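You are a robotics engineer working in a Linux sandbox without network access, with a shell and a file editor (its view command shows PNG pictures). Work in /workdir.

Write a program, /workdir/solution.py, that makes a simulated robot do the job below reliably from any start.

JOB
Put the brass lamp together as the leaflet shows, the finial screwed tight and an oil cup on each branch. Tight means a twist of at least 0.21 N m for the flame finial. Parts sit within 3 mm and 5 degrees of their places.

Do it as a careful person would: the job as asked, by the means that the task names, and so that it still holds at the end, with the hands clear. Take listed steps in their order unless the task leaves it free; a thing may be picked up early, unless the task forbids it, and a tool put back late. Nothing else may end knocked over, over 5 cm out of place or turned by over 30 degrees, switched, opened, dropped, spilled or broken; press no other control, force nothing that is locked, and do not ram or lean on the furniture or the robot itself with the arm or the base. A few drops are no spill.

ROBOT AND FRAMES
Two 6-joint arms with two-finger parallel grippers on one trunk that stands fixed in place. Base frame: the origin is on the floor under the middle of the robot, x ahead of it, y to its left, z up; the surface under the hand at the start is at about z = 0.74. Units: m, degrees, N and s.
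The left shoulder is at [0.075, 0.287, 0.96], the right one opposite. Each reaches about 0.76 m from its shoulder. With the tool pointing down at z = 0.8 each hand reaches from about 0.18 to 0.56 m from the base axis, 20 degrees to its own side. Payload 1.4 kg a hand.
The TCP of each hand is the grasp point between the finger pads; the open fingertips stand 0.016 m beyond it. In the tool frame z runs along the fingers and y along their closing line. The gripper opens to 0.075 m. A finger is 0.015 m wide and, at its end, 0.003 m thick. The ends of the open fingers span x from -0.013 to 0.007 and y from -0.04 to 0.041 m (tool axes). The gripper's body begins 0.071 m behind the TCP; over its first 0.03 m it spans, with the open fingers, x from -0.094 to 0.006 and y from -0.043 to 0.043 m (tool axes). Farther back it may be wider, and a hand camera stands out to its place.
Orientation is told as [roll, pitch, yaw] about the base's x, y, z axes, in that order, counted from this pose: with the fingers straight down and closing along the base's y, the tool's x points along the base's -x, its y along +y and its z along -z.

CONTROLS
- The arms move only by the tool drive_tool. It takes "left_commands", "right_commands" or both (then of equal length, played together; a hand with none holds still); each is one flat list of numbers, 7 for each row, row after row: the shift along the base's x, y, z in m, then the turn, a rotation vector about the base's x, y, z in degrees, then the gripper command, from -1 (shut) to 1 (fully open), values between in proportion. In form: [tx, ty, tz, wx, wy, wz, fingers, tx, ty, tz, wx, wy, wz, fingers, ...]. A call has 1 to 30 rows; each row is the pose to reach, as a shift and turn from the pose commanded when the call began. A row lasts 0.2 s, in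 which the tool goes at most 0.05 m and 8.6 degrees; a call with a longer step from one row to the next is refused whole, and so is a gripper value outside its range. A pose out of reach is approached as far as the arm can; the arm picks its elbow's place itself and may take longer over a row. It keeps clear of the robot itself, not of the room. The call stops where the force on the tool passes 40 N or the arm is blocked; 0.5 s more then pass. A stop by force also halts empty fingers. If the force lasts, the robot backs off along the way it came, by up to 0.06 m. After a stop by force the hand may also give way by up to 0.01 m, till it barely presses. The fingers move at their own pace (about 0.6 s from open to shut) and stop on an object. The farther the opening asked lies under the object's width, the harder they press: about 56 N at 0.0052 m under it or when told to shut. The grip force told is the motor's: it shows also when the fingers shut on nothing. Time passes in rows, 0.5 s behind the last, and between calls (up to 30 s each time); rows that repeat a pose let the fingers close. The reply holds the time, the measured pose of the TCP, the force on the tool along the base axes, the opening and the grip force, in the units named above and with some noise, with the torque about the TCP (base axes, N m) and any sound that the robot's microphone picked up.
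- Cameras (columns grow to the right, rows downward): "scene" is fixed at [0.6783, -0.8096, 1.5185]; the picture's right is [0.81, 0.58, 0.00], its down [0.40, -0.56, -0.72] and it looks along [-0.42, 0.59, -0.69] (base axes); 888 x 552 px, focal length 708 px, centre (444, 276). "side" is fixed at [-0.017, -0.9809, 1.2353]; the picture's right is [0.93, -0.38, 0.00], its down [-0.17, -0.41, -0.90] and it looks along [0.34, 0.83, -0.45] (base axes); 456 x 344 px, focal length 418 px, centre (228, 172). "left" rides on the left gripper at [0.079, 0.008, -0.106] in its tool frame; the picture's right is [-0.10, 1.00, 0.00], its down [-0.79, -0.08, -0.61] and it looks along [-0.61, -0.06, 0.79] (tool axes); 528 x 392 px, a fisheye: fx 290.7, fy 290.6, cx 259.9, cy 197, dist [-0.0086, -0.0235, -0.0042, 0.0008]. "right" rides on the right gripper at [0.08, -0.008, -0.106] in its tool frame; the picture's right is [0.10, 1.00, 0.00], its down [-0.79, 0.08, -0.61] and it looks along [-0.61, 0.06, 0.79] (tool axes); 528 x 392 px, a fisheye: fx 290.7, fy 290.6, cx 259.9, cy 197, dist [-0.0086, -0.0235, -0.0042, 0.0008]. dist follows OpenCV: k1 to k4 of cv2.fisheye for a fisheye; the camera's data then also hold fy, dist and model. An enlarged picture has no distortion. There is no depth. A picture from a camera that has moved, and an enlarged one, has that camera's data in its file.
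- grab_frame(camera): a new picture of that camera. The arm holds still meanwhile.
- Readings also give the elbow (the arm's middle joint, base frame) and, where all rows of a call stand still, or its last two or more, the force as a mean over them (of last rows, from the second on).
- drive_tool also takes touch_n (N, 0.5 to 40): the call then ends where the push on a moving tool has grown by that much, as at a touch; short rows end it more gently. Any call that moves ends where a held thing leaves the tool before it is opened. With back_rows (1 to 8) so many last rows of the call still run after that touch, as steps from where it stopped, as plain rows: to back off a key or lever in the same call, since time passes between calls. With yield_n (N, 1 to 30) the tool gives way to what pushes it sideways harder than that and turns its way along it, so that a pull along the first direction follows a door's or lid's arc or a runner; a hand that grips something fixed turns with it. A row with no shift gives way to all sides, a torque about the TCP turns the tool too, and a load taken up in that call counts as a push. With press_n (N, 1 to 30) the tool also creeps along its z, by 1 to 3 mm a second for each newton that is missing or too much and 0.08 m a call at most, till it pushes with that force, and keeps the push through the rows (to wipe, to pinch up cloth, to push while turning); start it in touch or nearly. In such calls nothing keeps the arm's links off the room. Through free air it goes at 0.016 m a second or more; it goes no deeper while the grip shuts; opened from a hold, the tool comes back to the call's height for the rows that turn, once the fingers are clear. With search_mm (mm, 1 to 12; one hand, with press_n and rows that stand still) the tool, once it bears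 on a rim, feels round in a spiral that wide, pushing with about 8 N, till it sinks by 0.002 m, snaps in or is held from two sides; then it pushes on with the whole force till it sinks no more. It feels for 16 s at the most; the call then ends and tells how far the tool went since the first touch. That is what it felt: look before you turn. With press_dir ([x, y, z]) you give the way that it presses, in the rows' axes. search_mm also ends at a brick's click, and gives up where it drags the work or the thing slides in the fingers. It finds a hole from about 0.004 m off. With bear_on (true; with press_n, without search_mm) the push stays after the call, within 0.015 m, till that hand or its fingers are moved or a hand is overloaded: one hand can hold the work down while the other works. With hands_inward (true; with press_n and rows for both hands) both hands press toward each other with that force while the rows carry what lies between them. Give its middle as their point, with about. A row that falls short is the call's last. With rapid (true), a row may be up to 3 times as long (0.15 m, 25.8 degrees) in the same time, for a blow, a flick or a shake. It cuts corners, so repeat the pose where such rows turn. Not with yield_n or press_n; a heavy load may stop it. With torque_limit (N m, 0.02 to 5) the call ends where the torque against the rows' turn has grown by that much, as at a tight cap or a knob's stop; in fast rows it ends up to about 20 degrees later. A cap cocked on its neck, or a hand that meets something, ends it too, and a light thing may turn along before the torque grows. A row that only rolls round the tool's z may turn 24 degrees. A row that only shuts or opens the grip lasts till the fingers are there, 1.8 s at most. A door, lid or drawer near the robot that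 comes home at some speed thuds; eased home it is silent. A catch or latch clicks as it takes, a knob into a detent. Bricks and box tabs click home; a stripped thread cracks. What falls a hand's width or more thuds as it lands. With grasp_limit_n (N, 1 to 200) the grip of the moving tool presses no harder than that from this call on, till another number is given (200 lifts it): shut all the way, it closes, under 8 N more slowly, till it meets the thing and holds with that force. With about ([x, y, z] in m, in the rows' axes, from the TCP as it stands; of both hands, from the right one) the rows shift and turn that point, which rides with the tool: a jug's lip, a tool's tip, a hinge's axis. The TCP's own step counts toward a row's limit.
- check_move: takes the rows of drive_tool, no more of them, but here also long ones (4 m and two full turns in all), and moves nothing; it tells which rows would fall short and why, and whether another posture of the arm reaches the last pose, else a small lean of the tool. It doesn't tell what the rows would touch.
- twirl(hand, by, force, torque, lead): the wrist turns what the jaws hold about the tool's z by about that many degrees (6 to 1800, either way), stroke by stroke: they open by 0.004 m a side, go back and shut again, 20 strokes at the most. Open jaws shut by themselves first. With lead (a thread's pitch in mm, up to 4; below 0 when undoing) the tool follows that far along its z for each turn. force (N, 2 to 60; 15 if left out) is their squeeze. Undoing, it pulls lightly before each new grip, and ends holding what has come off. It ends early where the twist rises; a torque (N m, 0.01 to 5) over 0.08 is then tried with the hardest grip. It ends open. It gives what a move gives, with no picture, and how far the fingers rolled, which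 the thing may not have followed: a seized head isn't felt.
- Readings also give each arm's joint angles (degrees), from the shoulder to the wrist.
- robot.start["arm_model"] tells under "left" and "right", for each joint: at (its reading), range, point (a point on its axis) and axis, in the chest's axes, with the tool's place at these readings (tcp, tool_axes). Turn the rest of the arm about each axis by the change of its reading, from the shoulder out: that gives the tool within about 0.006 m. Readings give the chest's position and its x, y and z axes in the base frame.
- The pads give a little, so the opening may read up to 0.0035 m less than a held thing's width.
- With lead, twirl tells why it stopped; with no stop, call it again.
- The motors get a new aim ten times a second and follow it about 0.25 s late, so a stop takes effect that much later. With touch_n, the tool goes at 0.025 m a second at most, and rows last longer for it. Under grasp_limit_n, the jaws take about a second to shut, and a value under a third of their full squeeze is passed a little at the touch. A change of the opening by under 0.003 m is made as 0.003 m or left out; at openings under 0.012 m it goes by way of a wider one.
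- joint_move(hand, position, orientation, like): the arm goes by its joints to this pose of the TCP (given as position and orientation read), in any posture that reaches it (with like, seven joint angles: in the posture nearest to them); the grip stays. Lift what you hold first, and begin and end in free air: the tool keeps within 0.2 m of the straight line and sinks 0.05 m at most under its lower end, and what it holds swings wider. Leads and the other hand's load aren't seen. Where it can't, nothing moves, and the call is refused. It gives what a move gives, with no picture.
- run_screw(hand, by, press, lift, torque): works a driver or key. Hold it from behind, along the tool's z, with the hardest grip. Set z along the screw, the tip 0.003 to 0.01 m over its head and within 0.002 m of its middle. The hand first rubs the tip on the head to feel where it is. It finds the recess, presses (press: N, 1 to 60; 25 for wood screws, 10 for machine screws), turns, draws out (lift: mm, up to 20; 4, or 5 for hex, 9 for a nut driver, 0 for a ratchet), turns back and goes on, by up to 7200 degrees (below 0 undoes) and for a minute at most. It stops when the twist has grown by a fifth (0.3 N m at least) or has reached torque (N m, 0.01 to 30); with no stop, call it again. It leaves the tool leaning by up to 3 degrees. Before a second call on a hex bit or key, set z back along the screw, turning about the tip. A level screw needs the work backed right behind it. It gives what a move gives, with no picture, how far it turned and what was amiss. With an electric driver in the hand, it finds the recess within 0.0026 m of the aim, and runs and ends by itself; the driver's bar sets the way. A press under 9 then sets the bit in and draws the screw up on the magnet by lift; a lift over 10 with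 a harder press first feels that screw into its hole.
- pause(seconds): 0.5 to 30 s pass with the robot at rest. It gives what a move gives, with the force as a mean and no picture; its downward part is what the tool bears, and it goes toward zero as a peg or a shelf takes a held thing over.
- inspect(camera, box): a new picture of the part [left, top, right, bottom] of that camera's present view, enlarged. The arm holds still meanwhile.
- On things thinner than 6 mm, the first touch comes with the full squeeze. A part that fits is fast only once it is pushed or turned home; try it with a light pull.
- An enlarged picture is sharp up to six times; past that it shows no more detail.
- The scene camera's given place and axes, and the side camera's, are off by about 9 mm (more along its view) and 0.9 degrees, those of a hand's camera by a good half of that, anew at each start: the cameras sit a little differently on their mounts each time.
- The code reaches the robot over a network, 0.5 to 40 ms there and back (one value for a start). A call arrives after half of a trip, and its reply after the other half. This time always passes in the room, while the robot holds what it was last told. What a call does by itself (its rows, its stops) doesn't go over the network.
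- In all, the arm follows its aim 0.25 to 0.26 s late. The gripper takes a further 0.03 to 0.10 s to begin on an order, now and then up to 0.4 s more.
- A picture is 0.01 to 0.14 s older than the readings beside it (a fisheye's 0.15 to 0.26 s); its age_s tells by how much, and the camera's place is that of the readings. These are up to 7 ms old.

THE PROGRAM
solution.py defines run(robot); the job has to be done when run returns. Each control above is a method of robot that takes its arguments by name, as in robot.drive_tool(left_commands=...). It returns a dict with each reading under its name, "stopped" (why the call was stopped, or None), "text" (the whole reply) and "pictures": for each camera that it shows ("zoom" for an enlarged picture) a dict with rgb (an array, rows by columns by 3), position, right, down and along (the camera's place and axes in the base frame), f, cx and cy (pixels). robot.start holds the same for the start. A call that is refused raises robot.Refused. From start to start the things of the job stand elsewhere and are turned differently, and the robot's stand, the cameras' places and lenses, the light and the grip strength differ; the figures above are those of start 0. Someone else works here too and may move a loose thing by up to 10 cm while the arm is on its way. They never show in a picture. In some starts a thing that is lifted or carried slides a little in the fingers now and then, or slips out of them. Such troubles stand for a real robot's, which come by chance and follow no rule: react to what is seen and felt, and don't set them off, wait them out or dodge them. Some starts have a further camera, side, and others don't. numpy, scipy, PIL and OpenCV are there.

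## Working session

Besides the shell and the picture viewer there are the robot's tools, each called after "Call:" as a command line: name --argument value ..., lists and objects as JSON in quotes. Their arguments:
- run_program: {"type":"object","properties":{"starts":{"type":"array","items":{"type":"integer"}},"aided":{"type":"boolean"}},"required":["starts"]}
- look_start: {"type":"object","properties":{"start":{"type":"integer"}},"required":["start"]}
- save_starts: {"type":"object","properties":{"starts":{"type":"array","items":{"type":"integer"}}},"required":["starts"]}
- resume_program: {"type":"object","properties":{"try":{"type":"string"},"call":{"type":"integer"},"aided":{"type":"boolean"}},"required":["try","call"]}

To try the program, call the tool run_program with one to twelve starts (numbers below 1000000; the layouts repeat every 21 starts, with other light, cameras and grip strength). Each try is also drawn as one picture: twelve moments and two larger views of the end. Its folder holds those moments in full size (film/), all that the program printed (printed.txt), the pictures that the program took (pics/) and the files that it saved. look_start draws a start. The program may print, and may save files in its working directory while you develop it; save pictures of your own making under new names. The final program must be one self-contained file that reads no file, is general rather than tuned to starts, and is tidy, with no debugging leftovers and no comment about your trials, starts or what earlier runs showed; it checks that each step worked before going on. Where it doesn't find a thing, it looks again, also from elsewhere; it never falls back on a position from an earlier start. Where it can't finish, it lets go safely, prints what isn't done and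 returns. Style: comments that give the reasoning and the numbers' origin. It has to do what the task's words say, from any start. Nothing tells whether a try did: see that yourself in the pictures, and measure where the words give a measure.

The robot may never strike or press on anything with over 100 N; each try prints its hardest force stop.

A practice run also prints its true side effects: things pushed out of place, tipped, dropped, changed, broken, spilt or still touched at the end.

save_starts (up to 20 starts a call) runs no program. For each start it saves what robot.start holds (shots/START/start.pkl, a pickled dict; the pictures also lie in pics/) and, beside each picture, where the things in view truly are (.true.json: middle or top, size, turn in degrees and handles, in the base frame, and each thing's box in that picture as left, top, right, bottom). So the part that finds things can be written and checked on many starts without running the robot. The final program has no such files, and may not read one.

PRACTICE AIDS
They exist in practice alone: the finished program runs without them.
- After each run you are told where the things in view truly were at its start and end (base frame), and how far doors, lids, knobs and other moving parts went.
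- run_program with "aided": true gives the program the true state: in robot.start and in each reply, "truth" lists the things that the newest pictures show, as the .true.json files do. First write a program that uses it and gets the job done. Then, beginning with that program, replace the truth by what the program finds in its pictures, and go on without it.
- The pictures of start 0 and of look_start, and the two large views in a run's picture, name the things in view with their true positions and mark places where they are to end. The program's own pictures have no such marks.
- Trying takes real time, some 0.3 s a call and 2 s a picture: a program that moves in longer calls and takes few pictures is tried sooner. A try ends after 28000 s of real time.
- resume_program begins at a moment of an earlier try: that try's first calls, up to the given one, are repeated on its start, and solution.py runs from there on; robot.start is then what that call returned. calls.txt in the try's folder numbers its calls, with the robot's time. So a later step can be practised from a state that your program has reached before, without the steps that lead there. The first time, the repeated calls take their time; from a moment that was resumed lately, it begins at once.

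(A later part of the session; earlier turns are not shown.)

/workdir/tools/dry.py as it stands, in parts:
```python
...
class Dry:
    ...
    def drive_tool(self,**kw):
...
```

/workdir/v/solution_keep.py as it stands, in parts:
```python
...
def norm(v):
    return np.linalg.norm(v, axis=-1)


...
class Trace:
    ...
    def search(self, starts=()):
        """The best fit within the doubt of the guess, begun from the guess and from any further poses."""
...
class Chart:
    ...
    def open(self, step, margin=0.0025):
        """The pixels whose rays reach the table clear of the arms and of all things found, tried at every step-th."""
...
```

View /workdir/v/a.png

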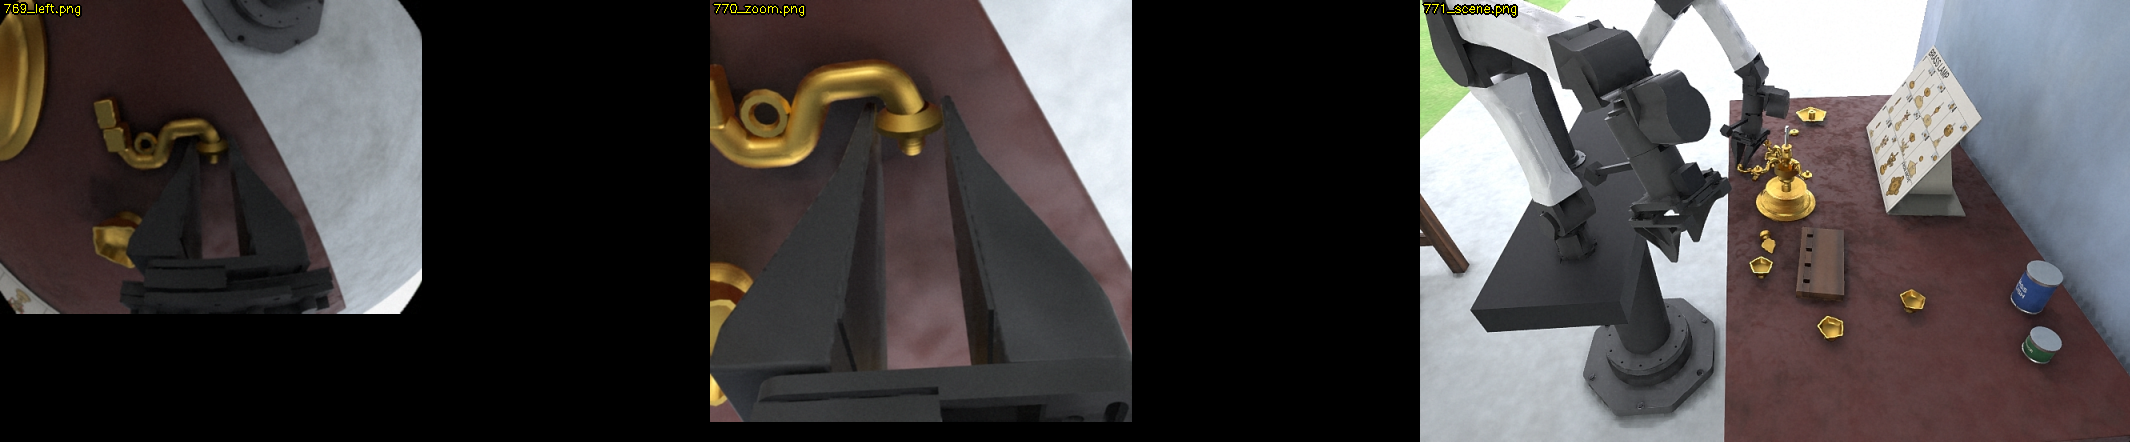

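```bash
cd /workdir; cat tools/slips.py; ls -d runs/*_start* | sed 's/_start.*//' | sort | uniq -c | awk '{printf "%s:%s ",$2,$1}'; grep -n "closed\|TROUBLE\|in hand\|PLAN\|RELAY" runs/043_start160/log.txt | sed -n 1,40p | cut -c1-170
```

```text
import glob,re,sys
for run in sys.argv[1:]:
  for f in sorted(glob.glob(f'/workdir/runs/{run}_start*/log.txt')):
    L=open(f).read().split('\n')
    for i,l in enumerate(L):
        if 'held thing left' in l or 'not in the fingers' in l:
            prev=[x for x in L[:i] if re.search('PLAN|closed|in hand|face|off |sink|lowered|put down|lift',x)]
            kind=[x for x in L[:i] if re.search('PLAN|RELAY',x)][-1].split()[2]
            phase=prev[-1].split()[1:3]
            ent=[x for x in L[i-2:i] if 'ENTERING' in x]
            nxt=next((j for j in range(i,len(L)) if 'FOUND '+kind in L[j]),None)
            best=''
            if nxt:
                g=[]
                for x in L[nxt-1::-1]:
                    if 'guess' in x: g.append(x)
                    elif 'blob' in x: break
                g=[(float(x.split()[-2])+float(x.split()[-3]),re.search(r'\[.*\]',x).group()) for x in g if kind in x]
                best=(max(g)[1] if g else '')+L[nxt].split('at')[-1]
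            print(f.split('/')[-2],l.split()[0],kind,re.search(r'row \d+',l).group() if 'row' in l else 'late',phase,ent[0].split('False')[-1][:24] if ent else '',best)
runs/003:1 runs/004:4 runs/005:2 runs/006:3 runs/007:1 runs/008:2 runs/009:1 runs/010:1 runs/011:1 runs/012:1 runs/013:2 runs/014:3 runs/015:1 runs/016:2 runs/017:2 runs/018:1 runs/019:1 runs/020:1 runs/021:1 runs/022:1 runs/023:1 runs/024:3 runs/025:4 runs/026:10 runs/027:10 runs/028:12 runs/029:4 runs/030:3 runs/031:12 runs/032:6 runs/033:5 runs/034:12 runs/035:4 runs/036:12 runs/037:12 runs/038:2 runs/039:12 runs/040:1 runs/041:1 runs/042:12 runs/043:12 runs/044:4 runs/045:6 runs/046:1 runs/047:1 runs/048:1 runs/049:12 runs/050:12 runs/051:1 205:  69 PLAN dish 0.91 ('left', np.int64(773), np.int64(20)) 0
214:  83 closed 22.5 24.0
216:  86 in hand 22.5 [0.3 0.  0.  0.1 0.2 0.1]
264: 145 PLAN stout 0.39 ('left', np.int64(1444), np.int64(0)) 0
272: 160 closed 34.3 38.7
274: 163 in hand 34.3 [-0.1 -0.1 -0.7  0.   0.5  0.1]
310: 208 PLAN ring 0.98 ('right', np.int64(1300), np.int64(2)) 0
316: 222 closed 57.3 58.0
318: 225 in hand 57.3 [ 0.5  0.2  0.3 -0.1 -0.  -0.1]
360: 274 PLAN slim 0.37 ('right', np.int64(2308), np.int64(1)) 0
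369: 290 closed 23.0 26.4
371: 293 in hand 23.0 [-2.4  0.2  0.1 -0.  -0.3  0.1]
407: 335 PLAN branch 0.84 ('right', np.int64(290), np.int64(2)) 0
416: 352 closed 9.5 10.0
417: 354 TROUBLE the right arm was stopped: stopped in row 8 (right hand): the held thing left the tool; the commanded pose is now the measured one 
584: 554 TROUBLE not found: branch 
725: 743 TROUBLE not found: branch 
867: 929 TROUBLE not found: branch 
```

```bash
cd /workdir; cat src/arm.py
```

```text
from edges import *


# --- The arms ------------------------------------------------------------------------------------------------

# N, going by how far each part bends the arm
WEIGHT = {'dish': 1.8, 'stout': 1.45, 'ring': 3.0, 'slim': 1.2, 'branch': 1.0,
          'bowl': 1.9, 'bead': 0.65, 'finial': 0.8, 'cup': 0.7}


def finger_balls():
    """Balls that fill one finger, as x, y, z, radius in m, with y counted from the middle of the shut jaws."""
    cuts = np.array(DIMS['finger'])[::-1]
    balls = []
    for z in (14.8, 12.5, 9.5, 6, 2, -3, -9, -16, -24, -33, -43, -53):
        front, back, gap, thick = (np.interp(z, cuts[:, 0], cuts[:, k]) for k in range(1, 5))
        r = thick / 2
        count = int((front - back - 2 * r) / max(3, 1.6 * r)) + 2
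        balls += [(x, gap + r, z, r) for x in np.linspace(front - r, back + r, count)]
    return np.array(balls) / 1000


FINGER_BALLS = finger_balls()
# The rails and the motor of the gripper, then the camera on its stalk; the task gives the outer measures.
PALM_BALLS = np.array([(x, y, -72, 15) for x in (-81, -56, -31, -6) for y in (-35, -12, 12, 35)]
                      + [(-44, 0, z, 36) for z in (-108, -138, -168)] + [(-82, 0, -105, 20)]
                      + [(x, y, -97, 18) for x in (-82, -10) for y in (-27, 27)]
                      + [(x, 0, -117, 10) for x in (0, 16, 32, 48, 64)] + [(85, 0, -115, 20)]) / 1000
TIPS = np.tile(FINGER_BALLS[:, 2] > -0.03, 2)
SHUT_BALLS = np.vstack([FINGER_BALLS, FINGER_BALLS * [1, -1, 1, 1], PALM_BALLS])
JAW = np.r_[np.repeat([0.5, -0.5], len(FINGER_BALLS)), np.zeros(len(PALM_BALLS))]


def hand_balls(T, width):
    """Centres and radii of the gripper's balls at given poses and openings: the two fingers first."""
    return apply(T, SHUT_BALLS[:, :3]) + (np.asarray(width)[..., None] * JAW)[..., None] * T[..., None, :3, 1], SHUT_BALLS[:, 3]


def link_balls(side, q):
    """Centres and radii of balls round the links, sized from pictures of the robot."""
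    _, points, axes = forward(side, q)
    _, shoulder, elbow, knuckle, wrist, _ = np.moveaxis(points, -2, 0)
    balls = [(wrist, 0.042), (wrist - 0.065 * axes[..., 4, :], 0.046), (knuckle, 0.052), (elbow, 0.058)]
    balls += [(elbow + (knuckle - elbow) * t, 0.05) for t in (0.2, 0.4, 0.6, 0.8)]
    balls += [(shoulder + (elbow - shoulder) * t, r) for t, r in ((0, 0.055), (0.27, 0.044), (0.52, 0.042), (0.77, 0.042))]
    return np.stack([c for c, _ in balls], -2), np.array([r for _, r in balls])


def shaded(eye, X, centres, radii):
    """Which of the points the balls hide from the eye."""
    ray, C = X - eye, centres - eye
    t = np.clip(ray @ C.T / (ray * ray).sum(1)[:, None], 0, 1)
    return (norm(ray[:, None] * t[..., None] - C) < radii).any(1)


def home_for(side, eye):
    """A place to wait at, over the rod's height and out to the arm's own side, that hides little from the eye."""
    s, homes = -MIRROR[side], []
    work = np.array([(x, y, TABLE + z) for x in np.arange(0.33, 0.72, 0.04) for y in np.arange(-0.45, 0.46, 0.04)
                     for z in np.arange(0, 0.01 + 0.2 * (np.hypot(x - 0.48, y) < 0.1), 0.03)])
    for x, y, z, azimuth, tilt in ((0.29, 0.47, 1.02, 35, 25), (0.3, 0.47, 1.2, 35, 60), (0.08, 0.58, 1.02, 88, 25),
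                                   (0.25, 0.52, 1.3, 50, 85)):
        T = pose(tilted(azimuth * s, tilt), [x, y * s, z])
        hidden = shaded(eye, work, *hand_balls(T, 0.075)) | shaded(eye, work, *link_balls(side, inverse(side, T)[0]))
        homes.append((hidden.mean() + 0.015 * len(homes), T))
    return min(homes, key=lambda home: home[0])[1]


def between(poses, shift, degrees):
    """The way from the first pose through the others, in steps of at most that shift (m) and turn."""
    rows = []
    for here, ahead in zip(poses, poses[1:]):
        step = difference(ahead, here)
        count = int(max(norm(step[:3]) / shift, np.degrees(norm(step[3:])) / degrees)) + 1
        rows += [nudged(here, step * k / count) for k in range(1, count + 1)]
    return rows


PLAY = doubt(0.0008, 0.2)      # what changes from move to move: twice the scatter seen in free air


def arm_errors():
    """Mean and covariance of what parts the true tool from its reading, as the hands' cameras measure it.

    Six numbers each: the joints' zeros, a shift and turn of the whole arm at its shoulder, the gripper's seat
    on the wrist, and the play. The wrist's zeros are the large ones, and the shift makes up for most of the
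    way that the fourth joint's error carries the tool."""
    mean = np.r_[np.zeros(6), 0.0006, 0, -0.0024, 0, -0.016, 0, 0.0006, -0.0002, -0.0009, np.zeros(9)]
    cov = block_diag(np.diag(np.radians([0.35, 0.35, 0.35, 3, 1.5, 2]) ** 2),
                     doubt([0.002, 0.003, 0.002], [0.12, 0.4, 0.2]), doubt(0.0007, 0.25), PLAY)
    tie = np.eye(24)
    tie[6:9, 3] = 0.231, 0, -0.042
    return mean, tie @ cov @ tie.T


def flex(q):
    """Degrees by which the links bend under their own weight, unseen by the motors; measured likewise."""
    _, lift, bend, nod, tilt, _ = np.moveaxis(np.radians(q), -1, 0)
    pitch, none = lift + bend + nod, 0 * lift
    return np.stack([none, 0.43 * np.sin(lift) + 0.45 * np.sin(lift + bend - FORE_BEND), none,
                     0.67 * np.sin(pitch), -0.58 * np.cos(pitch) * np.cos(tilt), none], -1)


class Arm:
    """One arm: its motion, and its true tool pose T as the filter's correction of the reading."""
    GIVE = 0.07     # the links bend by this share of what a load or a push takes the motors off their aim
    # Degrees by which each link is measured to trail its aim. In the first joint, which no weight holds to one
    # side, part of that is backlash: the readings do not show it, though it is 2.5 mm at the tool.
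    FRICTION, BACKLASH = np.array([0.27, 0.23, 0.23, 0.22, 0.16, 0.15]), 0.15
    STIFFNESS = np.radians([80, 80, 80, 10, 10, 10])    # N m a degree, measured: 3 N bend the arm by 0.02 m

    def __init__(self, bench, side):
        self.bench, self.side = bench, side
        self.index, self.errors = bench.belief.enrol(self, 24), arm_errors()[0]
        self.loose = slice(self.index.stop - 6, self.index.stop)
        self.mistrust(1)
        self.read = self.command = read_pose(bench.robot.start, side)
        self.swivel = inverse(side, self.read)[0][0]
        self.note(bench.robot.start)
        self.opening, self.sag, self.working = self.width, np.zeros(6), 0.0
        self.held = self.pad = self.span = None
        self.home = home_for(side, np.array(bench.robot.start['pictures']['scene']['position']))
        self.lens = View(bench.robot.start['pictures'][side])
        self.camera = Frame(bench.belief, self.lens.read, doubt([0.004, 0.004, 0.006], 0.45, self.lens.read[:3, :3]), self)

    def basis(self, q):
        """How each of the errors moves the tool at these joint angles."""
        T, points, axes = forward(self.side, q)
        return np.hstack([np.vstack([np.cross(axes, T[:3, 3] - points).T, axes.T]),
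                          lever(T[:3, 3] - SHOULDER[self.side]), np.kron(np.eye(2), T[:3, :3]), np.eye(6)])

    def nudge(self, x):
        self.errors = self.errors + x
        zeros, base, seat, self.slack = self.errors.reshape(4, 6)
        self.zeros, self.seat = np.degrees(zeros) + self.give, nudged(np.eye(4), seat)
        self.base = shifted(about(SHOULDER[self.side], rot(base[3:])), base[:3])
        self.T = self.posed(self.q)

    def motion(self, at):
        J = np.zeros((6, len(self.bench.belief.cov)))
        J[:, self.index] = lever(at - self.T[:3, 3]) @ self.slopes
        return J

    def mistrust(self, share):
        """Add a share of the doubt that there is about the arm's errors at the start."""
        self.bench.belief.cov[self.index, self.index] += share * arm_errors()[1]

    def loosen(self, cov):
        self.bench.belief.cov[self.loose, self.loose] += cov

    def note(self, reply):
        """Take in a reading. What was learned of the sag and play fades over about 0.1 m or 30 degrees."""
        self.width, self.force = reply[self.side + '_grip_width'], np.array(reply[self.side + '_contact_force'])
        self.twist = reply[self.side + '_ft_torque'][2]
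        self.q = inverse(self.side, read_pose(reply, self.side))[0]
        self.give = self.GIVE * np.clip(self.q - inverse(self.side, self.command)[0], -4, 4)
        self.q[0] = self.swivel = np.clip(self.swivel, self.q[0] - self.BACKLASH, self.q[0] + self.BACKLASH)
        before, self.read = self.read, forward(self.side, self.q)[0]
        self.slopes = self.basis(self.q)
        moved = difference(self.read, before)
        moved = norm(moved[:3]) / 0.1 + norm(moved[3:]) / 0.5
        kept = np.exp(-moved)
        self.bench.belief.cov[self.loose] *= kept
        self.bench.belief.cov[:, self.loose] *= kept
        backlash = self.slopes[:, 0] * np.radians(self.BACKLASH) * (min(moved / 0.01, 1) * 0.3 + 0.5 * (1 - kept))
        self.loosen((1 - kept ** 2) * PLAY + np.outer(backlash, backlash))
        self.nudge(np.r_[np.zeros(18), (kept - 1) * self.errors[18:]])

    def reach(self, T):
        """Joint readings and room left for true tool poses."""
        q, room = inverse(self.side, inv(self.base) @ nudged(T, -self.slack) @ inv(self.seat), self.zeros)
        return q - flex(q), room

    def posed(self, q):
        """True tool poses for joint readings."""
        return nudged(self.base @ forward(self.side, q + flex(q) + self.zeros)[0] @ self.seat, self.slack)

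    def balls(self, q=None, width=None):
        """Centres and radii of the balls of the hand and the links, now or at given joint angles."""
        hand = hand_balls(self.T if q is None else self.posed(q), self.width if width is None else width)
        links = link_balls(self.side, (self.q if q is None else q) + self.zeros)
        return np.concatenate([hand[0], apply(self.base, links[0])], -2), np.r_[hand[1], links[1]]

    def droop(self, q):
        """Degrees by which the joints give under the part in the hand, or the twist that it works against."""
        T, points, axes = forward(self.side, q)
        torque = self.working * UP
        if self.holds():
            middle = apply(T @ self.held.frame.local, self.held.shape.centre)
            torque = WEIGHT[self.held.kind] * np.cross(UP, middle[..., None, :] - points)
        return (axes * torque).sum(-1) / self.STIFFNESS

    def aim(self, q):
        """The commanded poses at which the arm would stand at these joint angles, if it touched nothing."""
        q = q - self.droop(q)
        # The elbow is straight at 14 degrees. Keeping it bent, with its neighbours making up, costs 2 mm of reach.
        T = forward(self.side, q + np.maximum(23 - q[..., 2:3], 0) * [0, -0.49, 1, -0.51, 0, 0])[0]
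        return shifted(T @ pose(rot(-self.sag[3:])), -self.sag[:3])

    def send(self, rows, **options):
        """One call of the drive, through the poses."""
        bench, steps = self.bench, np.array([difference(T, self.command) for T in rows])
        grip = np.full(len(rows), np.clip(self.opening / 0.0375 - 1, -1, 1))
        order = {self.side + '_commands': np.column_stack([steps[:, :3], np.degrees(steps[:, 3:]), grip]).ravel().tolist()}
        # A row that falls short would move the commanded pose without a word, so the robot is asked first.
        if np.abs(steps).max() > 0.005 and any('short' in key for key in bench.call('check_move', **order)):
            log('SHORT', bench.robot.last['text'], len(rows), self.q, inverse(self.side, rows[-1]))  # DEV
            raise Trouble(f'the {self.side} arm would fall short')
        reply = bench.call('drive_tool', **order, **options)
        self.command = rows[-1]
        for arm in bench.arms:
            if reply['stopped']:    # the robot then aims both hands at where they are
                arm.command = read_pose(reply, arm.side)
            arm.note(reply)
        if reply['stopped']:
            self.command = self.aim(self.q)
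            raise Trouble(f'the {self.side} arm was stopped: {reply["stopped"]}')

    def play(self, poses, **options):
        """Command the poses in turn, in rows that keep within 0.05 m and 8.6 degrees, and come to rest:
        the arm trails by 0.25 s, and a picture may be as much older than its readings."""
        rows = between([self.command, *poses], 0.045, 7.5)
        rows += rows[-1:] * 2
        while rows:
            turns = [norm(difference(T, self.command)[3:]) for T in rows[:30]]
            count = np.argmax(np.append(turns, np.inf) > 2.5)
            self.send(rows[:count], **options)
            rows = rows[count:]
        for _ in range(2):
            behind = difference(self.aim(self.q), self.command)
            if norm(behind[:3]) < 0.025 and norm(behind[3:]) < 0.12:
                return
            log('astray', self.side, behind * 1000, self.force, self.q)  # DEV
            self.send([self.command] * 5)
        raise Trouble(f'the {self.side} arm is held up')

    def steer(self, q, free=True):
        """Go through the postures, each joint aimed ahead by its friction and the tool above by its sag.

        The sag (base axes for the shift, tool axes for the turn) is learned only in free air, and only by a
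        share of each miss, as much of that is scatter. In touch, what the tool falls short by tells the push."""
        way = np.clip(np.diff(q, axis=0, prepend=[self.q]) / 0.15, -1, 1)
        for swivel in q[:, 0]:
            self.swivel = np.clip(self.swivel, swivel - self.BACKLASH, swivel + self.BACKLASH)
        self.play(self.aim(q + self.FRICTION * way))
        if free:
            miss = difference(self.read, forward(self.side, q[-1])[0])
            DEV.bend(self, np.r_[miss, self.sag] * 1000, way[-1], len(q))  # DEV
            step = np.r_[np.clip(miss[:3], -0.006, 0.006), np.clip(miss[3:] @ self.read[:3, :3], -0.02, 0.02)]
            self.sag = self.sag + 0.45 * step

    def follow(self, poses, pace=0.015, free=True):
        """Go straight from one true pose to the next, at most pace (m) in a row."""
        q, room = self.reach(np.array(between([self.T, *poses], pace, 330 * pace)))
        if room.min() < min(-2, self.reach(self.T)[1] - 0.5):
            raise Trouble(f'a pose is out of the {self.side} arm\'s reach')
        self.steer(q, free)

    def settle(self, T, within, tries=4):
        """Go to a pose close by, and again if the tool is not within so many m of it.

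        A tool that stays well off touches something: what it falls short by is then no sag to be learned."""
        sag, misses = self.sag, [np.inf]
        for _ in range(tries):
            error = difference(T, self.T)
            if norm(error[:3]) < within and norm(error[3:]) < 0.008 + within * 4:
                return
            self.follow([T])
            misses.append(norm(difference(T, self.T)[:3]))
            if min(misses[-2:]) > 0.003 and misses[-1] > 0.75 * misses[-2]:
                self.sag = sag
                log('      blocked', difference(T, self.T) * 1000, self.force)  # DEV
                return
            log('      settle', difference(T, self.T) * 1000, self.sag * 1000)  # DEV

    def holds(self):
        """Whether the fingers still stand about as far apart as when they took the thing."""
        return self.held is not None and self.width > 0.6 * self.span

    def slipped(self, cov):
        """Allow for the held part having moved round the pinch."""
        J = lever(self.held.T[:3, 3] - apply(self.T, self.pad))
        self.held.frame.loosen(J @ cov @ J.T)

    def relax(self):
        """Stop pushing: aim the arm at where it is."""
        self.working = 0.0
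        self.steer(self.q[None], free=False)

    def grip(self, opening, force=None):
        """Set the opening; with a force, shut on a thing."""
        if opening and self.holds():
            raise Trouble(f'the {self.side} hand is not free')
        self.opening = opening
        self.play([self.command], **({'grasp_limit_n': force} if force else {}))
```

```bash
cd /workdir; cat > tools/holdstat.py <<'E'
"""Per kind and nominal pinch width: takes, and losses by stage."""
import glob,re,sys,collections
stat=collections.defaultdict(lambda: collections.Counter())
rows=[]
for run in sys.argv[1:]:
  for f in sorted(glob.glob(f'/workdir/runs/{run}_start*/log.txt')):
    L=open(f).read().split('\n'); kind=None; cur=None
    for i,l in enumerate(L):
        w=l.split()
        if len(w)<3: continue
        if w[1] in('PLAN','RELAY'): kind=w[2]
        if w[1]=='closed':
            cur=(kind,w[3]); stat[cur]['takes']+=1; stage='lift'; got=w[2]
        elif w[1]=='in' and w[2]=='hand': stage='carry'
        elif w[1] in('sink','lowered','down'): stage='contact'
        elif cur and ('held thing left' in l or 'not in the fingers' in l or 'fingers missed' in l):
            stat[cur][stage]+=1; rows.append((f.split('/')[-2],w[0],cur,got,stage,l[-100:-45])); cur=None
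for k in sorted(stat,key=str): print(k,dict(stat[k]))
for r in rows:
    if r[2][0]=='branch': print(r[:5])
E
python3 tools/holdstat.py 031 034 036 039 043
```

```text
('bead', '30.0') {'takes': 58, 'lift': 1}
('bowl', '24.0') {'takes': 59, 'carry': 3}
('branch', '10.0') {'takes': 27, 'carry': 1, 'lift': 1}
('branch', '11.5') {'takes': 15, 'lift': 1}
('branch', '11.6') {'takes': 6}
('branch', '11.8') {'takes': 10}
('branch', '20.0') {'takes': 229, 'lift': 8, 'carry': 2}
('branch', '29.5') {'takes': 42, 'lift': 2}
('branch', '57.0') {'takes': 3, 'lift': 2, 'carry': 1}
('branch', '58.0') {'takes': 4, 'carry': 1}
('cup', '46.6') {'takes': 252, 'lift': 10, 'carry': 1}
('cup', '6.5') {'takes': 5}
('cup', '9.0') {'takes': 6, 'lift': 1}
('dish', '24.0') {'takes': 63, 'lift': 2, 'carry': 2}
('finial', '26.0') {'takes': 81, 'contact': 3, 'carry': 2, 'lift': 1}
('ring', '58.0') {'takes': 63, 'lift': 3}
('slim', '26.4') {'takes': 65, 'carry': 2, 'lift': 3}
('stout', '38.7') {'takes': 65, 'carry': 1, 'contact': 2, 'lift': 4}
('031_start104', '462', ('branch', '20.0'), '18.2', 'lift')
('031_start89', '696', ('branch', '10.0'), '9.4', 'carry')
('031_start93', '577', ('branch', '20.0'), '16.6', 'lift')
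('031_start93', '613', ('branch', '11.5'), '0.0', 'lift')
('031_start93', '648', ('branch', '29.5'), '0.0', 'lift')
('031_start93', '679', ('branch', '57.0'), '0.0', 'lift')
('031_start93', '709', ('branch', '20.0'), '0.0', 'lift')
('031_start93', '743', ('branch', '29.5'), '3.9', 'lift')
('031_start93', '820', ('branch', '57.0'), '8.6', 'lift')
('034_start101', '151', ('branch', '58.0'), '53.6', 'carry')
('034_start96', '79', ('branch', '20.0'), '18.3', 'lift')
('036_start112', '457', ('branch', '20.0'), '18.7', 'lift')
('039_start138', '519', ('branch', '20.0'), '18.9', 'lift')
('039_start139', '550', ('branch', '20.0'), '18.7', 'lift')
('039_start140', '582', ('branch', '20.0'), '18.9', 'carry')
('043_start159', '82', ('branch', '20.0'), '15.1', 'carry')
('043_start160', '354', ('branch', '10.0'), '9.5', 'lift')
('043_start165', '1043', ('branch', '20.0'), '18.7', 'lift')
('043_start165', '1141', ('branch', '57.0'), '55.6', 'carry')
```

```bash
cd /workdir; python3 tools/slips.py 034 036 039 043 | cut -c1-170; grep -n "before close" -B6 -A8 runs/039_start138/log.txt | sed -n '/ 51[0-9] /p;/ 52[0-9] /p' | cut -c1-200 | head -20
```

```text
034_start101 151 branch row 16 ['put', 'down']  [0.1 1.  0. ] [67.6 11.4 74.7] 171
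034_start103 1032 cup row 8 ['closed', '42.5']  [ 0.  0. -1.] [ 36.9 -61.   76.8] 49
034_start105 186 stout row 9 ['lowered', '68.99']  
034_start125 169 dish row 4 ['in', 'hand']  [ 101.7  166.7   82.3   [0. 0. 1.] [56.4 15.6 74. ] 0
034_start125 904 finial row 4 ['in', 'hand']  [  -23.9  -112.7  -109. [ 0.2  1.  -0.2] [ 40.6 -14.9  75.5] 14
034_start95 618 bowl row 10 ['in', 'hand']  [ 152.9  252.6   15.4   [0. 0. 1.] [56.7 28.4 74. ] 38
034_start95 1110 cup row 6 ['closed', '42.8']  [0. 0. 1.] [ 41.  -23.7  74. ] 50
034_start96 79 branch row 6 ['closed', '18.3']  [0.1 1.  0. ] [55.9  1.9 74.6] 22
034_start96 235 stout row 6 ['lowered', '68.96']  
036_start108 1318 cup row 7 ['closed', '44.9']  [1.  0.  0.3] [ 36.9 -53.   75.2] 102
036_start110 916 finial row 8 ['closed', '25.2']  [ 0.2  1.  -0.2] [64.2 22.7 75.4] -49
036_start110 1453 cup row 5 ['in', 'hand']  [ -83.2  -21.5   17.2   [1.  0.  0.3] [39.5 10.2 75.2] -137
036_start112 457 branch row 8 ['closed', '18.7']  [ 0.1 -1.   0. ] [34.9  9.4 74.7] 10
036_start116 148 stout row 5 ['closed', '34.4']  [0. 0. 1.] [37.4 43.7 74. ] 0
036_start116 185 stout row 6 ['closed', '34.2']  [0. 0. 1.] [37.5 44.2 74. ] 0
036_start116 753 bowl row 5 ['in', 'hand']  [ 149.2  297.2  -32.5 - [0. 0. 1.] [58.8 35.7 74. ] 51
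036_start116 1408 cup row 6 ['closed', '42.5']  [1.  0.  0.3] [ 68.2 -21.3  75.2] -130
036_start116 1594 cup row 6 ['closed', '45.0']  [0. 0. 1.] [ 35.1 -13.5  74. ] 55
036_start117 239 ring row 5 ['closed', '57.3']  [0. 0. 1.] [40.1 13.7 74. ] 29
036_start124 84 dish row 4 ['in', 'hand']  [  80.3  118.8   89.8   [0. 0. 1.] [ 50.4 -13.1  74. ] -0
036_start124 1259 cup row 8 ['closed', '42.2']  [0. 0. 1.] [ 54.9 -69.9  74. ] 1
039_start138 519 branch row 5 ['closed', '18.9']  [0.1 1.  0. ] [30.9  5.6 74.7] 96
039_start138 1347 cup row 7 ['closed', '44.9']  [0.5 0.7 0.4] [ 37.2 -26.6  75.1] 173
039_start139 174 stout row 5 ['closed', '34.3']  [0. 0. 1.] [34.7 -4.2 74. ] -0
039_start139 550 branch row 8 ['closed', '18.7']  [0.1 1.  0. ] [ 51.  -40.8  74.7] 7
039_start140 582 branch row 4 ['in', 'hand']  [ -67.1  124.2  -40.1   [ 0.1 -1.   0. ] [42.2 19.2 74.7] 133
039_start141 1449 cup late ['closed', '5.8']  
043_start158 209 ring row 8 ['closed', '57.2']  [0. 0. 1.] [30.9 18.1 74. ] 25
043_start159 82 branch row 6 ['put', 'down']  
043_start160 354 branch row 8 ['closed', '9.5']  
043_start161 304 slim row 8 ['closed', '26.0']  [0. 0. 1.] [46.2 11.3 74. ] 0
043_start161 1367 cup row 6 ['closed', '42.1']  [0. 0. 1.] [ 69.6 -17.7  74. ] 25
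043_start162 110 branch row 3 ['face', 'left']  [0.1 1.  0. ] [63.3  4.6 74.7] -6
043_start162 270 stout row 6 ['closed', '34.4']  [1. 0. 0.] [40.1 26.9 76. ] 128
043_start162 480 slim row 8 ['closed', '22.9']  [1. 0. 0.] [42.6 34.3 75.3] 93
043_start165 580 slim row 5 ['in', 'hand']  [-21.5 132.7  34.4  50. [1. 0. 0.] [50.9 15.1 75.3] 107
043_start165 1043 branch row 7 ['closed', '18.7']  [ 0.1 -1.   0. ] [ 51.9 -40.7  74.7] -140
043_start165 1141 branch row 8 ['put', 'down']  [ 0.1 -1.   0. ] [ 51.1 -42.1  74.7] -29
043_start165 1422 finial row 4 ['in', 'hand']  [ -95.4  108.3 -126.1 - [-0.2  1.  -0.2] [35.7 15.6 75.5] 136
043_start167 1097 finial row 10 ['off', '[']  
043_start167 1595 cup row 6 ['closed', '45.7']  [0.9 0.3 0.4] [ 39.9 -27.8  75.1] -112
537- 510    fit#187 left branch q 0.87 sur 0 share 1.00 [-0.3  0.3 -0. ] 
538- 512       settle [0.2 0.1 1.  2.3 7.  0.8] [-0.8  0.2  0.2 -1.  -6.4  0.3]
539- 514       settle [ 1.5 -0.8  0.7 -1.8 -5.9  4.2] [-1.5  0.6 -0.1 -2.3 -4.1  2. ]
540- 516       settle [-0.6  0.   0.4 -0.9 -1.3 -1.4] [-1.2  0.5 -0.2 -2.5 -3.8  1.4]
541: 516 before close [ 0.6 -0.  -0.4  0.9  1.3  1.4]
542- 517 closed 18.9 20.0
543- 519 TROUBLE the left arm was stopped: stopped in row 5 (left hand): the held thing left the tool; the commanded pose is now the measured one 
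544- 527 CKPT
545- 528    fit#188 scene foot q 0.96 sur 0 share 0.53 [ 0. -0. -0.] 
546- 529    fit#189 scene dish q 0.98 sur 0 share 0.79 [ 0.2 -0.3 -0.3] 
```

```bash
cd /workdir; cat > tools/sol_squeeze.py <<'E'
import numpy as np
FORCE = 200
def run(robot):
    r = robot.drive_tool(left_commands=[0, 0, 0, 0, 0, 0, -1] * 3, grasp_limit_n=FORCE)
    print(r['left_grip_width'], r['left_finger_force'])
    rows = [[0, 0, z, 0, 0, 0, -1] for z in (0.007, 0.013, 0.021, 0.029, 0.037, 0.045, 0.053, 0.053, 0.053)]
    r = robot.drive_tool(left_commands=np.ravel(rows).tolist())
    print(r['text'][:400])
    r = robot.grab_frame(camera='left')
    r = robot.pause(seconds=2)
    print(r['left_grip_width'], r['left_finger_force'])
    r = robot.grab_frame(camera='left')
E
cp tools/sol_squeeze.py solution.py
```

```text
(no output)
```

Call:
resume_program --try "050_start188" --call 717

```text
start 188: the program ran to its end; ended at 722 s after 5 calls; force stops 0; side effects: none; picture: runs/052_start188/film.png
truly, at the start (base frame, m): lamp foot middle [0.478, -0.052, 0.849], turned -74.0 degrees; drip dish middle [0.556, 0.159, 0.75], turned -55.0 degrees; stout lamp stem middle [0.403, 0.077, 0.76], turned 85.0 degrees; branch ring middle [0.415, 0.196, 0.749], turned -74.0 degrees; slim lamp stem middle [0.424, 0.416, 0.765], turned 66.0 degrees; star oil bowl middle [0.602, 0.38, 0.753], turned 178.0 degrees; lamp bead middle [0.534, 0.282, 0.747], turned -164.0 degrees; lamp branch middle [0.386, -0.387, 0.748], turned -131.0 degrees; small oil cup middle [0.667, -0.051, 0.754], turned -138.0 degrees; lamp branch middle [0.734, -0.206, 0.748], turned 163.0 degrees; small oil cup middle [0.693, -0.398, 0.754], turned 24.0 degrees; lamp branch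 middle [0.535, -0.293, 0.768], turned -11.0 degrees; small oil cup middle [0.404, -0.287, 0.754], turned 33.0 degrees; lamp branch middle [0.41, -0.532, 0.748], turned 43.0 degrees; small oil cup middle [0.525, -0.449, 0.754], turned -29.0 degrees; flame finial middle [0.424, -0.204, 0.749], turned 12.0 degrees
truly, at the end (base frame, m): lamp foot middle [0.478, -0.052, 0.849], turned -74.0 degrees; drip dish middle [0.478, -0.052, 0.79], turned -83.0 degrees; stout lamp stem middle [0.478, -0.052, 0.82], turned 60.0 degrees; branch ring middle [0.478, -0.053, 0.849], turned -60.0 degrees; slim lamp stem middle [0.478, -0.052, 0.883], turned 67.0 degrees; star oil bowl middle [0.602, 0.38, 0.753], turned 178.0 degrees; lamp bead middle [0.534, 0.282, 0.747], turned -164.0 degrees; lamp branch middle [0.434, -0.079, 0.864], turned -150.0 degrees; small oil cup middle [0.457, 0.124, 0.754], turned -138.0 degrees; lamp branch middle [0.339, 0.113, 0.745], turned 170.0 degrees; small oil cup middle [0.693, -0.398, 0.754], turned 24.0 degrees; lamp branch middle [0.503, -0.097, 0.864], turned -60.0 degrees; small oil cup middle [0.404, -0.287, 0.754], turned 33.0 degrees; lamp branch middle [0.452, -0.008, 0.864], turned 120.0 degrees; small oil cup middle [0.525, -0.449, 0.754], turned -29.0 degrees; flame finial middle [0.424, -0.204, 0.749], turned 12.0 degrees
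0.0187 57.2
t: 719.5
left_position: [0.3657, 0.1066, 0.8079]
left_orientation: [5.4, 9.6, 63.1]
left_contact_force: [-0.6, -0.2, -0.2]
left_mean force: [0.21, -0.08, -1.31]
left_ft_torque: [0.04, -0.04, 0.0]
left_grip_width: 0.0
left_finger_force: 43.6
left_joint angles: [21.3, 35.7, 0.0, 101.1, 49.6, 81.0, 83.5]
left_elbow: [0.222, 0.2369, 1.1741]
right_position: [0.2944, -0.4611, 1.0149]
right_orientation: 
0.0 44.4
```

```bash
cd /workdir; cat > solution.py <<'E'
import numpy as np
FORCE = 22
def run(robot):
    r = robot.drive_tool(left_commands=[0, 0, 0, 0, 0, 0, -1] * 3, grasp_limit_n=FORCE)
    print(r['left_grip_width'], r['left_finger_force'])
    for k in range(9):
        r = robot.drive_tool(left_commands=[0, 0, 0.006, 0, 0, 0, -1])
        print(r['t'], r['left_position'][2], r['left_grip_width'], r['left_finger_force'], r['stopped'])
        r = robot.grab_frame(camera='left')
E
```

```text
(no output)
```

Call:
resume_program --try "050_start188" --call 717

```text
start 188: the program ran to its end; ended at 724 s after 19 calls; force stops 0; side effects: lp branch1 is still touched; picture: runs/053_start188/film.png
truly, at the start (base frame, m): lamp foot middle [0.478, -0.052, 0.849], turned -74.0 degrees; drip dish middle [0.556, 0.159, 0.75], turned -55.0 degrees; stout lamp stem middle [0.403, 0.077, 0.76], turned 85.0 degrees; branch ring middle [0.415, 0.196, 0.749], turned -74.0 degrees; slim lamp stem middle [0.424, 0.416, 0.765], turned 66.0 degrees; star oil bowl middle [0.602, 0.38, 0.753], turned 178.0 degrees; lamp bead middle [0.534, 0.282, 0.747], turned -164.0 degrees; lamp branch middle [0.386, -0.387, 0.748], turned -131.0 degrees; small oil cup middle [0.667, -0.051, 0.754], turned -138.0 degrees; lamp branch middle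 [0.734, -0.206, 0.748], turned 163.0 degrees; small oil cup middle [0.693, -0.398, 0.754], turned 24.0 degrees; lamp branch middle [0.535, -0.293, 0.768], turned -11.0 degrees; small oil cup middle [0.404, -0.287, 0.754], turned 33.0 degrees; lamp branch middle [0.41, -0.532, 0.748], turned 43.0 degrees; small oil cup middle [0.525, -0.449, 0.754], turned -29.0 degrees; flame finial middle [0.424, -0.204, 0.749], turned 12.0 degrees
truly, at the end (base frame, m): lamp foot middle [0.478, -0.052, 0.849], turned -74.0 degrees; drip dish middle [0.478, -0.052, 0.79], turned -83.0 degrees; stout lamp stem middle [0.478, -0.052, 0.82], turned 60.0 degrees; branch ring middle [0.478, -0.053, 0.849], turned -60.0 degrees; slim lamp stem middle [0.478, -0.052, 0.883], turned 67.0 degrees; star oil bowl middle [0.602, 0.38, 0.753], turned 178.0 degrees; lamp bead middle [0.534, 0.282, 0.747], turned -164.0 degrees; lamp branch middle [0.434, -0.079, 0.864], turned -150.0 degrees; small oil cup middle [0.457, 0.124, 0.754], turned -138.0 degrees; lamp branch middle [0.381, 0.08, 0.795], turned 152.0 degrees; small oil cup middle [0.693, -0.398, 0.754], turned 24.0 degrees; lamp branch middle [0.503, -0.097, 0.864], turned -60.0 degrees; small oil cup middle [0.404, -0.287, 0.754], turned 33.0 degrees; lamp branch middle [0.452, -0.008, 0.864], turned 120.0 degrees; small oil cup middle [0.525, -0.449, 0.754], turned -29.0 degrees; flame finial middle [0.424, -0.204, 0.749], turned 12.0 degrees
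0.0189 20.7
718.5 0.7591 0.0189 19.9 None
719.3 0.7656 0.0189 20.5 None
720.0 0.771 0.0189 20.5 None
720.8 0.7774 0.0189 20.3 None
721.5 0.7832 0.0189 21.1 None
722.2 0.7887 0.0189 21.1 None
723.0 0.7952 0.0189 20.8 None
723.7 0.8007 0.0189 20.9 None
724.5 0.8073 0.0189 20.4 None
```

```bash
cd /workdir; sed 's/FORCE = 200/FORCE = 22/' tools/sol_squeeze.py > solution.py
```

```text
(no output)
```

Call:
resume_program --try "050_start188" --call 717

```text
start 188: the program ran to its end; ended at 723 s after 5 calls; force stops 0; side effects: lp branch1 is still touched; picture: runs/054_start188/film.png
truly, at the start (base frame, m): lamp foot middle [0.478, -0.052, 0.849], turned -74.0 degrees; drip dish middle [0.556, 0.159, 0.75], turned -55.0 degrees; stout lamp stem middle [0.403, 0.077, 0.76], turned 85.0 degrees; branch ring middle [0.415, 0.196, 0.749], turned -74.0 degrees; slim lamp stem middle [0.424, 0.416, 0.765], turned 66.0 degrees; star oil bowl middle [0.602, 0.38, 0.753], turned 178.0 degrees; lamp bead middle [0.534, 0.282, 0.747], turned -164.0 degrees; lamp branch middle [0.386, -0.387, 0.748], turned -131.0 degrees; small oil cup middle [0.667, -0.051, 0.754], turned -138.0 degrees; lamp branch middle [0.734, -0.206, 0.748], turned 163.0 degrees; small oil cup middle [0.693, -0.398, 0.754], turned 24.0 degrees; lamp branch middle [0.535, -0.293, 0.768], turned -11.0 degrees; small oil cup middle [0.404, -0.287, 0.754], turned 33.0 degrees; lamp branch middle [0.41, -0.532, 0.748], turned 43.0 degrees; small oil cup middle [0.525, -0.449, 0.754], turned -29.0 degrees; flame finial middle [0.424, -0.204, 0.749], turned 12.0 degrees
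truly, at the end (base frame, m): lamp foot middle [0.478, -0.052, 0.849], turned -74.0 degrees; drip dish middle [0.478, -0.052, 0.79], turned -83.0 degrees; stout lamp stem middle [0.478, -0.052, 0.82], turned 60.0 degrees; branch ring middle [0.478, -0.053, 0.849], turned -60.0 degrees; slim lamp stem middle [0.478, -0.052, 0.883], turned 67.0 degrees; star oil bowl middle [0.602, 0.38, 0.753], turned 178.0 degrees; lamp bead middle [0.534, 0.282, 0.747], turned -164.0 degrees; lamp branch middle [0.434, -0.079, 0.864], turned -150.0 degrees; small oil cup middle [0.457, 0.124, 0.754], turned -138.0 degrees; lamp branch middle [0.381, 0.079, 0.797], turned 152.0 degrees; small oil cup middle [0.693, -0.398, 0.754], turned 24.0 degrees; lamp branch middle [0.503, -0.097, 0.864], turned -60.0 degrees; small oil cup middle [0.404, -0.287, 0.754], turned 33.0 degrees; lamp branch middle [0.452, -0.008, 0.864], turned 120.0 degrees; small oil cup middle [0.525, -0.449, 0.754], turned -29.0 degrees; flame finial middle [0.424, -0.204, 0.749], turned 12.0 degrees
0.0189 20.7
t: 720.1
left_position: [0.364, 0.1074, 0.8067]
left_orientation: [5.8, 9.8, 63.3]
left_contact_force: [-2.5, 0.4, -1.5]
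left_mean force: [0.38, -0.49, -1.75]
left_ft_torque: [-0.01, 0.0, 0.03]
left_grip_width: 0.0189
left_finger_force: 20.6
left_joint angles: [21.2, 35.8, 0.0, 101.2, 49.7, 80.9, 83.5]
left_elbow: [0.2228, 0.237, 1.174]
right_position: [0.2944, -0.4611, 1.0149]
right_orientation: 
0.0189 20.9
```

```bash
cd /workdir; cat > solution.py <<'E'
import numpy as np
def run(robot):
    r = robot.drive_tool(left_commands=[0, 0, 0, 0, 0, 0, -1] * 3, grasp_limit_n=22)
    rows = [[0, 0, z, 0, 0, 0, -1] for z in (0.007, 0.013, 0.021, 0.029, 0.029, 0.029)]
    r = robot.drive_tool(left_commands=np.ravel(rows).tolist())
    for force in (30, 40, 50, 200, 200, 200):
        r = robot.drive_tool(left_commands=[0, 0, 0, 0, 0, 0, -1] * 8, grasp_limit_n=force)
        print(force, r['t'], r['left_grip_width'], r['left_finger_force'], r['stopped'])
        robot.inspect(camera='left', box=[160, 130, 380, 330])
    for k in range(3):
        rows = [[0, 0, z * (-1) ** k, 0, 0, 0, -1] for z in (0.008, 0.016, 0.024, 0.024, 0.024)]
        r = robot.drive_tool(left_commands=np.ravel(rows).tolist())
        print('moved', r['t'], r['left_grip_width'], r['left_finger_force'], r['stopped'])
E
```

```text
(no output)
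```

Call:
resume_program --try "050_start188" --call 717

```text
start 188: the program ran to its end; ended at 737 s after 17 calls; force stops 0; side effects: lp branch1 is still touched; picture: runs/055_start188/film.png
truly, at the start (base frame, m): lamp foot middle [0.478, -0.052, 0.849], turned -74.0 degrees; drip dish middle [0.556, 0.159, 0.75], turned -55.0 degrees; stout lamp stem middle [0.403, 0.077, 0.76], turned 85.0 degrees; branch ring middle [0.415, 0.196, 0.749], turned -74.0 degrees; slim lamp stem middle [0.424, 0.416, 0.765], turned 66.0 degrees; star oil bowl middle [0.602, 0.38, 0.753], turned 178.0 degrees; lamp bead middle [0.534, 0.282, 0.747], turned -164.0 degrees; lamp branch middle [0.386, -0.387, 0.748], turned -131.0 degrees; small oil cup middle [0.667, -0.051, 0.754], turned -138.0 degrees; lamp branch middle [0.734, -0.206, 0.748], turned 163.0 degrees; small oil cup middle [0.693, -0.398, 0.754], turned 24.0 degrees; lamp branch middle [0.535, -0.293, 0.768], turned -11.0 degrees; small oil cup middle [0.404, -0.287, 0.754], turned 33.0 degrees; lamp branch middle [0.41, -0.532, 0.748], turned 43.0 degrees; small oil cup middle [0.525, -0.449, 0.754], turned -29.0 degrees; flame finial middle [0.424, -0.204, 0.749], turned 12.0 degrees
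truly, at the end (base frame, m): lamp foot middle [0.478, -0.052, 0.849], turned -74.0 degrees; drip dish middle [0.478, -0.052, 0.79], turned -83.0 degrees; stout lamp stem middle [0.478, -0.052, 0.82], turned 60.0 degrees; branch ring middle [0.478, -0.053, 0.849], turned -60.0 degrees; slim lamp stem middle [0.478, -0.052, 0.883], turned 67.0 degrees; star oil bowl middle [0.602, 0.38, 0.753], turned 178.0 degrees; lamp bead middle [0.534, 0.282, 0.747], turned -164.0 degrees; lamp branch middle [0.434, -0.079, 0.864], turned -150.0 degrees; small oil cup middle [0.457, 0.124, 0.754], turned -138.0 degrees; lamp branch middle [0.381, 0.079, 0.796], turned 152.0 degrees; small oil cup middle [0.693, -0.398, 0.754], turned 24.0 degrees; lamp branch middle [0.503, -0.097, 0.864], turned -60.0 degrees; small oil cup middle [0.404, -0.287, 0.754], turned 33.0 degrees; lamp branch middle [0.452, -0.008, 0.864], turned 120.0 degrees; small oil cup middle [0.525, -0.449, 0.754], turned -29.0 degrees; flame finial middle [0.424, -0.204, 0.749], turned 12.0 degrees
30 721.6 0.0189 28.3 None
40 723.8 0.0189 33.8 None
50 725.9 0.0187 45.1 None
200 728.1 0.0187 45.2 None
200 730.2 0.0187 44.7 None
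200 732.4 0.0187 44.8 None
moved 733.9 0.0187 44.9 None
moved 735.4 0.0187 45.3 None
moved 737.0 0.0187 45.3 None
```

```bash
cd /workdir; cp v/solution_keep.py solution.py; cat > tools/flown.py <<'E'
import glob,re,sys,numpy as np
def nums(s): return [float(x) for x in re.findall(r'-?\d+\.?\d*',s)]
for run in sys.argv[1:]:
  for f in sorted(glob.glob(f'/workdir/runs/{run}_start*/log.txt')):
    L=open(f).read().split('\n')
    for i,l in enumerate(L):
        if 'held thing left' in l:
            prev=[x for x in L[:i] if re.search('PLAN|closed|in hand|face|off |sink|lowered|put down|lift',x)]
            if prev[-1].split()[1]!='closed': continue
            kind=[x for x in L[:i] if re.search('PLAN|RELAY',x)][-1].split()[2]
            nxt=next((j for j in range(i,len(L)) if 'FOUND '+kind in L[j]),None)
            if not nxt: continue
            at=np.array(nums(L[nxt].split('at')[-1])[:2])
            old=[nums(x.split('at')[-1])[:2] for x in L[:i] if 'FOUND '+kind in x]+[nums(x.split(kind)[-1])[:2] for x in L[:i] if 'put down '+kind in x]
            d=np.linalg.norm(np.array(old)-at,axis=1)
            print(f.split('/')[-2],kind,prev[-1].split()[2],'>= %.1f cm'%d.min())
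E
python3 tools/flown.py 031 034 036 039 043 | sort -k2,2 -k5n | column -c 160
```

```text
bash: column: command not found
```

```bash
cd /workdir; python3 tools/flown.py 031 034 036 039 043 | sort -k2,2 -k5n | paste - - 
```

```text
031_start90 bead 28.7 >= 7.3 cm	031_start93 branch 16.6 >= 0.6 cm
039_start138 branch 18.9 >= 1.1 cm	043_start165 branch 18.7 >= 1.8 cm
034_start96 branch 18.3 >= 1.9 cm	031_start104 branch 18.2 >= 2.4 cm
039_start139 branch 18.7 >= 4.2 cm	036_start112 branch 18.7 >= 9.0 cm
036_start116 cup 45.0 >= 0.3 cm	036_start116 cup 42.5 >= 0.4 cm
039_start138 cup 44.9 >= 0.5 cm	043_start161 cup 42.1 >= 0.7 cm
036_start108 cup 44.9 >= 1.0 cm	043_start167 cup 45.7 >= 2.2 cm
036_start124 cup 42.2 >= 2.3 cm	034_start95 cup 42.8 >= 3.8 cm
034_start103 cup 42.5 >= 7.0 cm	031_start87 dish 23.9 >= 1.1 cm
031_start93 dish 22.6 >= 2.1 cm	036_start110 finial 25.2 >= 2.3 cm
036_start117 ring 57.3 >= 0.5 cm	043_start158 ring 57.2 >= 1.4 cm
031_start89 ring 57.1 >= 2.0 cm	043_start161 slim 26.0 >= 1.0 cm
031_start85 slim 22.8 >= 2.0 cm	043_start162 slim 22.9 >= 3.2 cm
036_start116 stout 34.2 >= 0.5 cm	039_start139 stout 34.3 >= 0.8 cm
036_start116 stout 34.4 >= 1.6 cm	043_start162 stout 34.4 >= 5.5 cm
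```

```bash
cd /workdir; cat > solution.py <<'E'
def run(robot):
    print(robot.start['text'][:300], robot.start.get('sound'))
    print([(k, v) for k, v in robot.start.items() if 'sound' in k or 'micro' in k])
    for k in range(3):
        for camera in ('scene', 'left'):
            r = robot.grab_frame(camera=camera)
            print(r.get('t'), [(t.get('name'), t.get('middle')) for t in r.get('truth', []) if t.get('name') == 'lamp branch' and t['middle'][2] < 0.85])
        r = robot.pause(seconds=0.5)
        print([(k, v) for k, v in r.items() if 'sound' in k])
E
grep -n "ground" src/*.py | head; grep -n "PLACES" src/*.py | head -3
```

```text
src/bench.py:211:        Dark fingers show badly against a dark table, so the hand is rolled to other backgrounds if need be."""
src/finding.py:389:def firm_ground(bench, charts):
src/finding.py:419:    bench.ground = firm_ground(bench, charts)
src/job.py:53:    margin = -(PLACES[:, :2] @ bench.ground[:, :2].T + bench.ground[:, 2]).max(1) - thing.shape.radius / 2
src/finding.py:7:PLACES = np.array([(x, y, TABLE) for x in np.arange(0.26, 0.58, 0.015) for y in np.arange(-0.54, 0.55, 0.015)])  # in easy reach
src/finding.py:391:    bare = np.any([chart.at(chart.bare, PLACES[:, None] + circle(0.025, 0, 12)).all(1) for chart in charts], 0)
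src/finding.py:393:    return ConvexHull(np.vstack([*parts, PLACES[bare]])[:, :2]).equations
```

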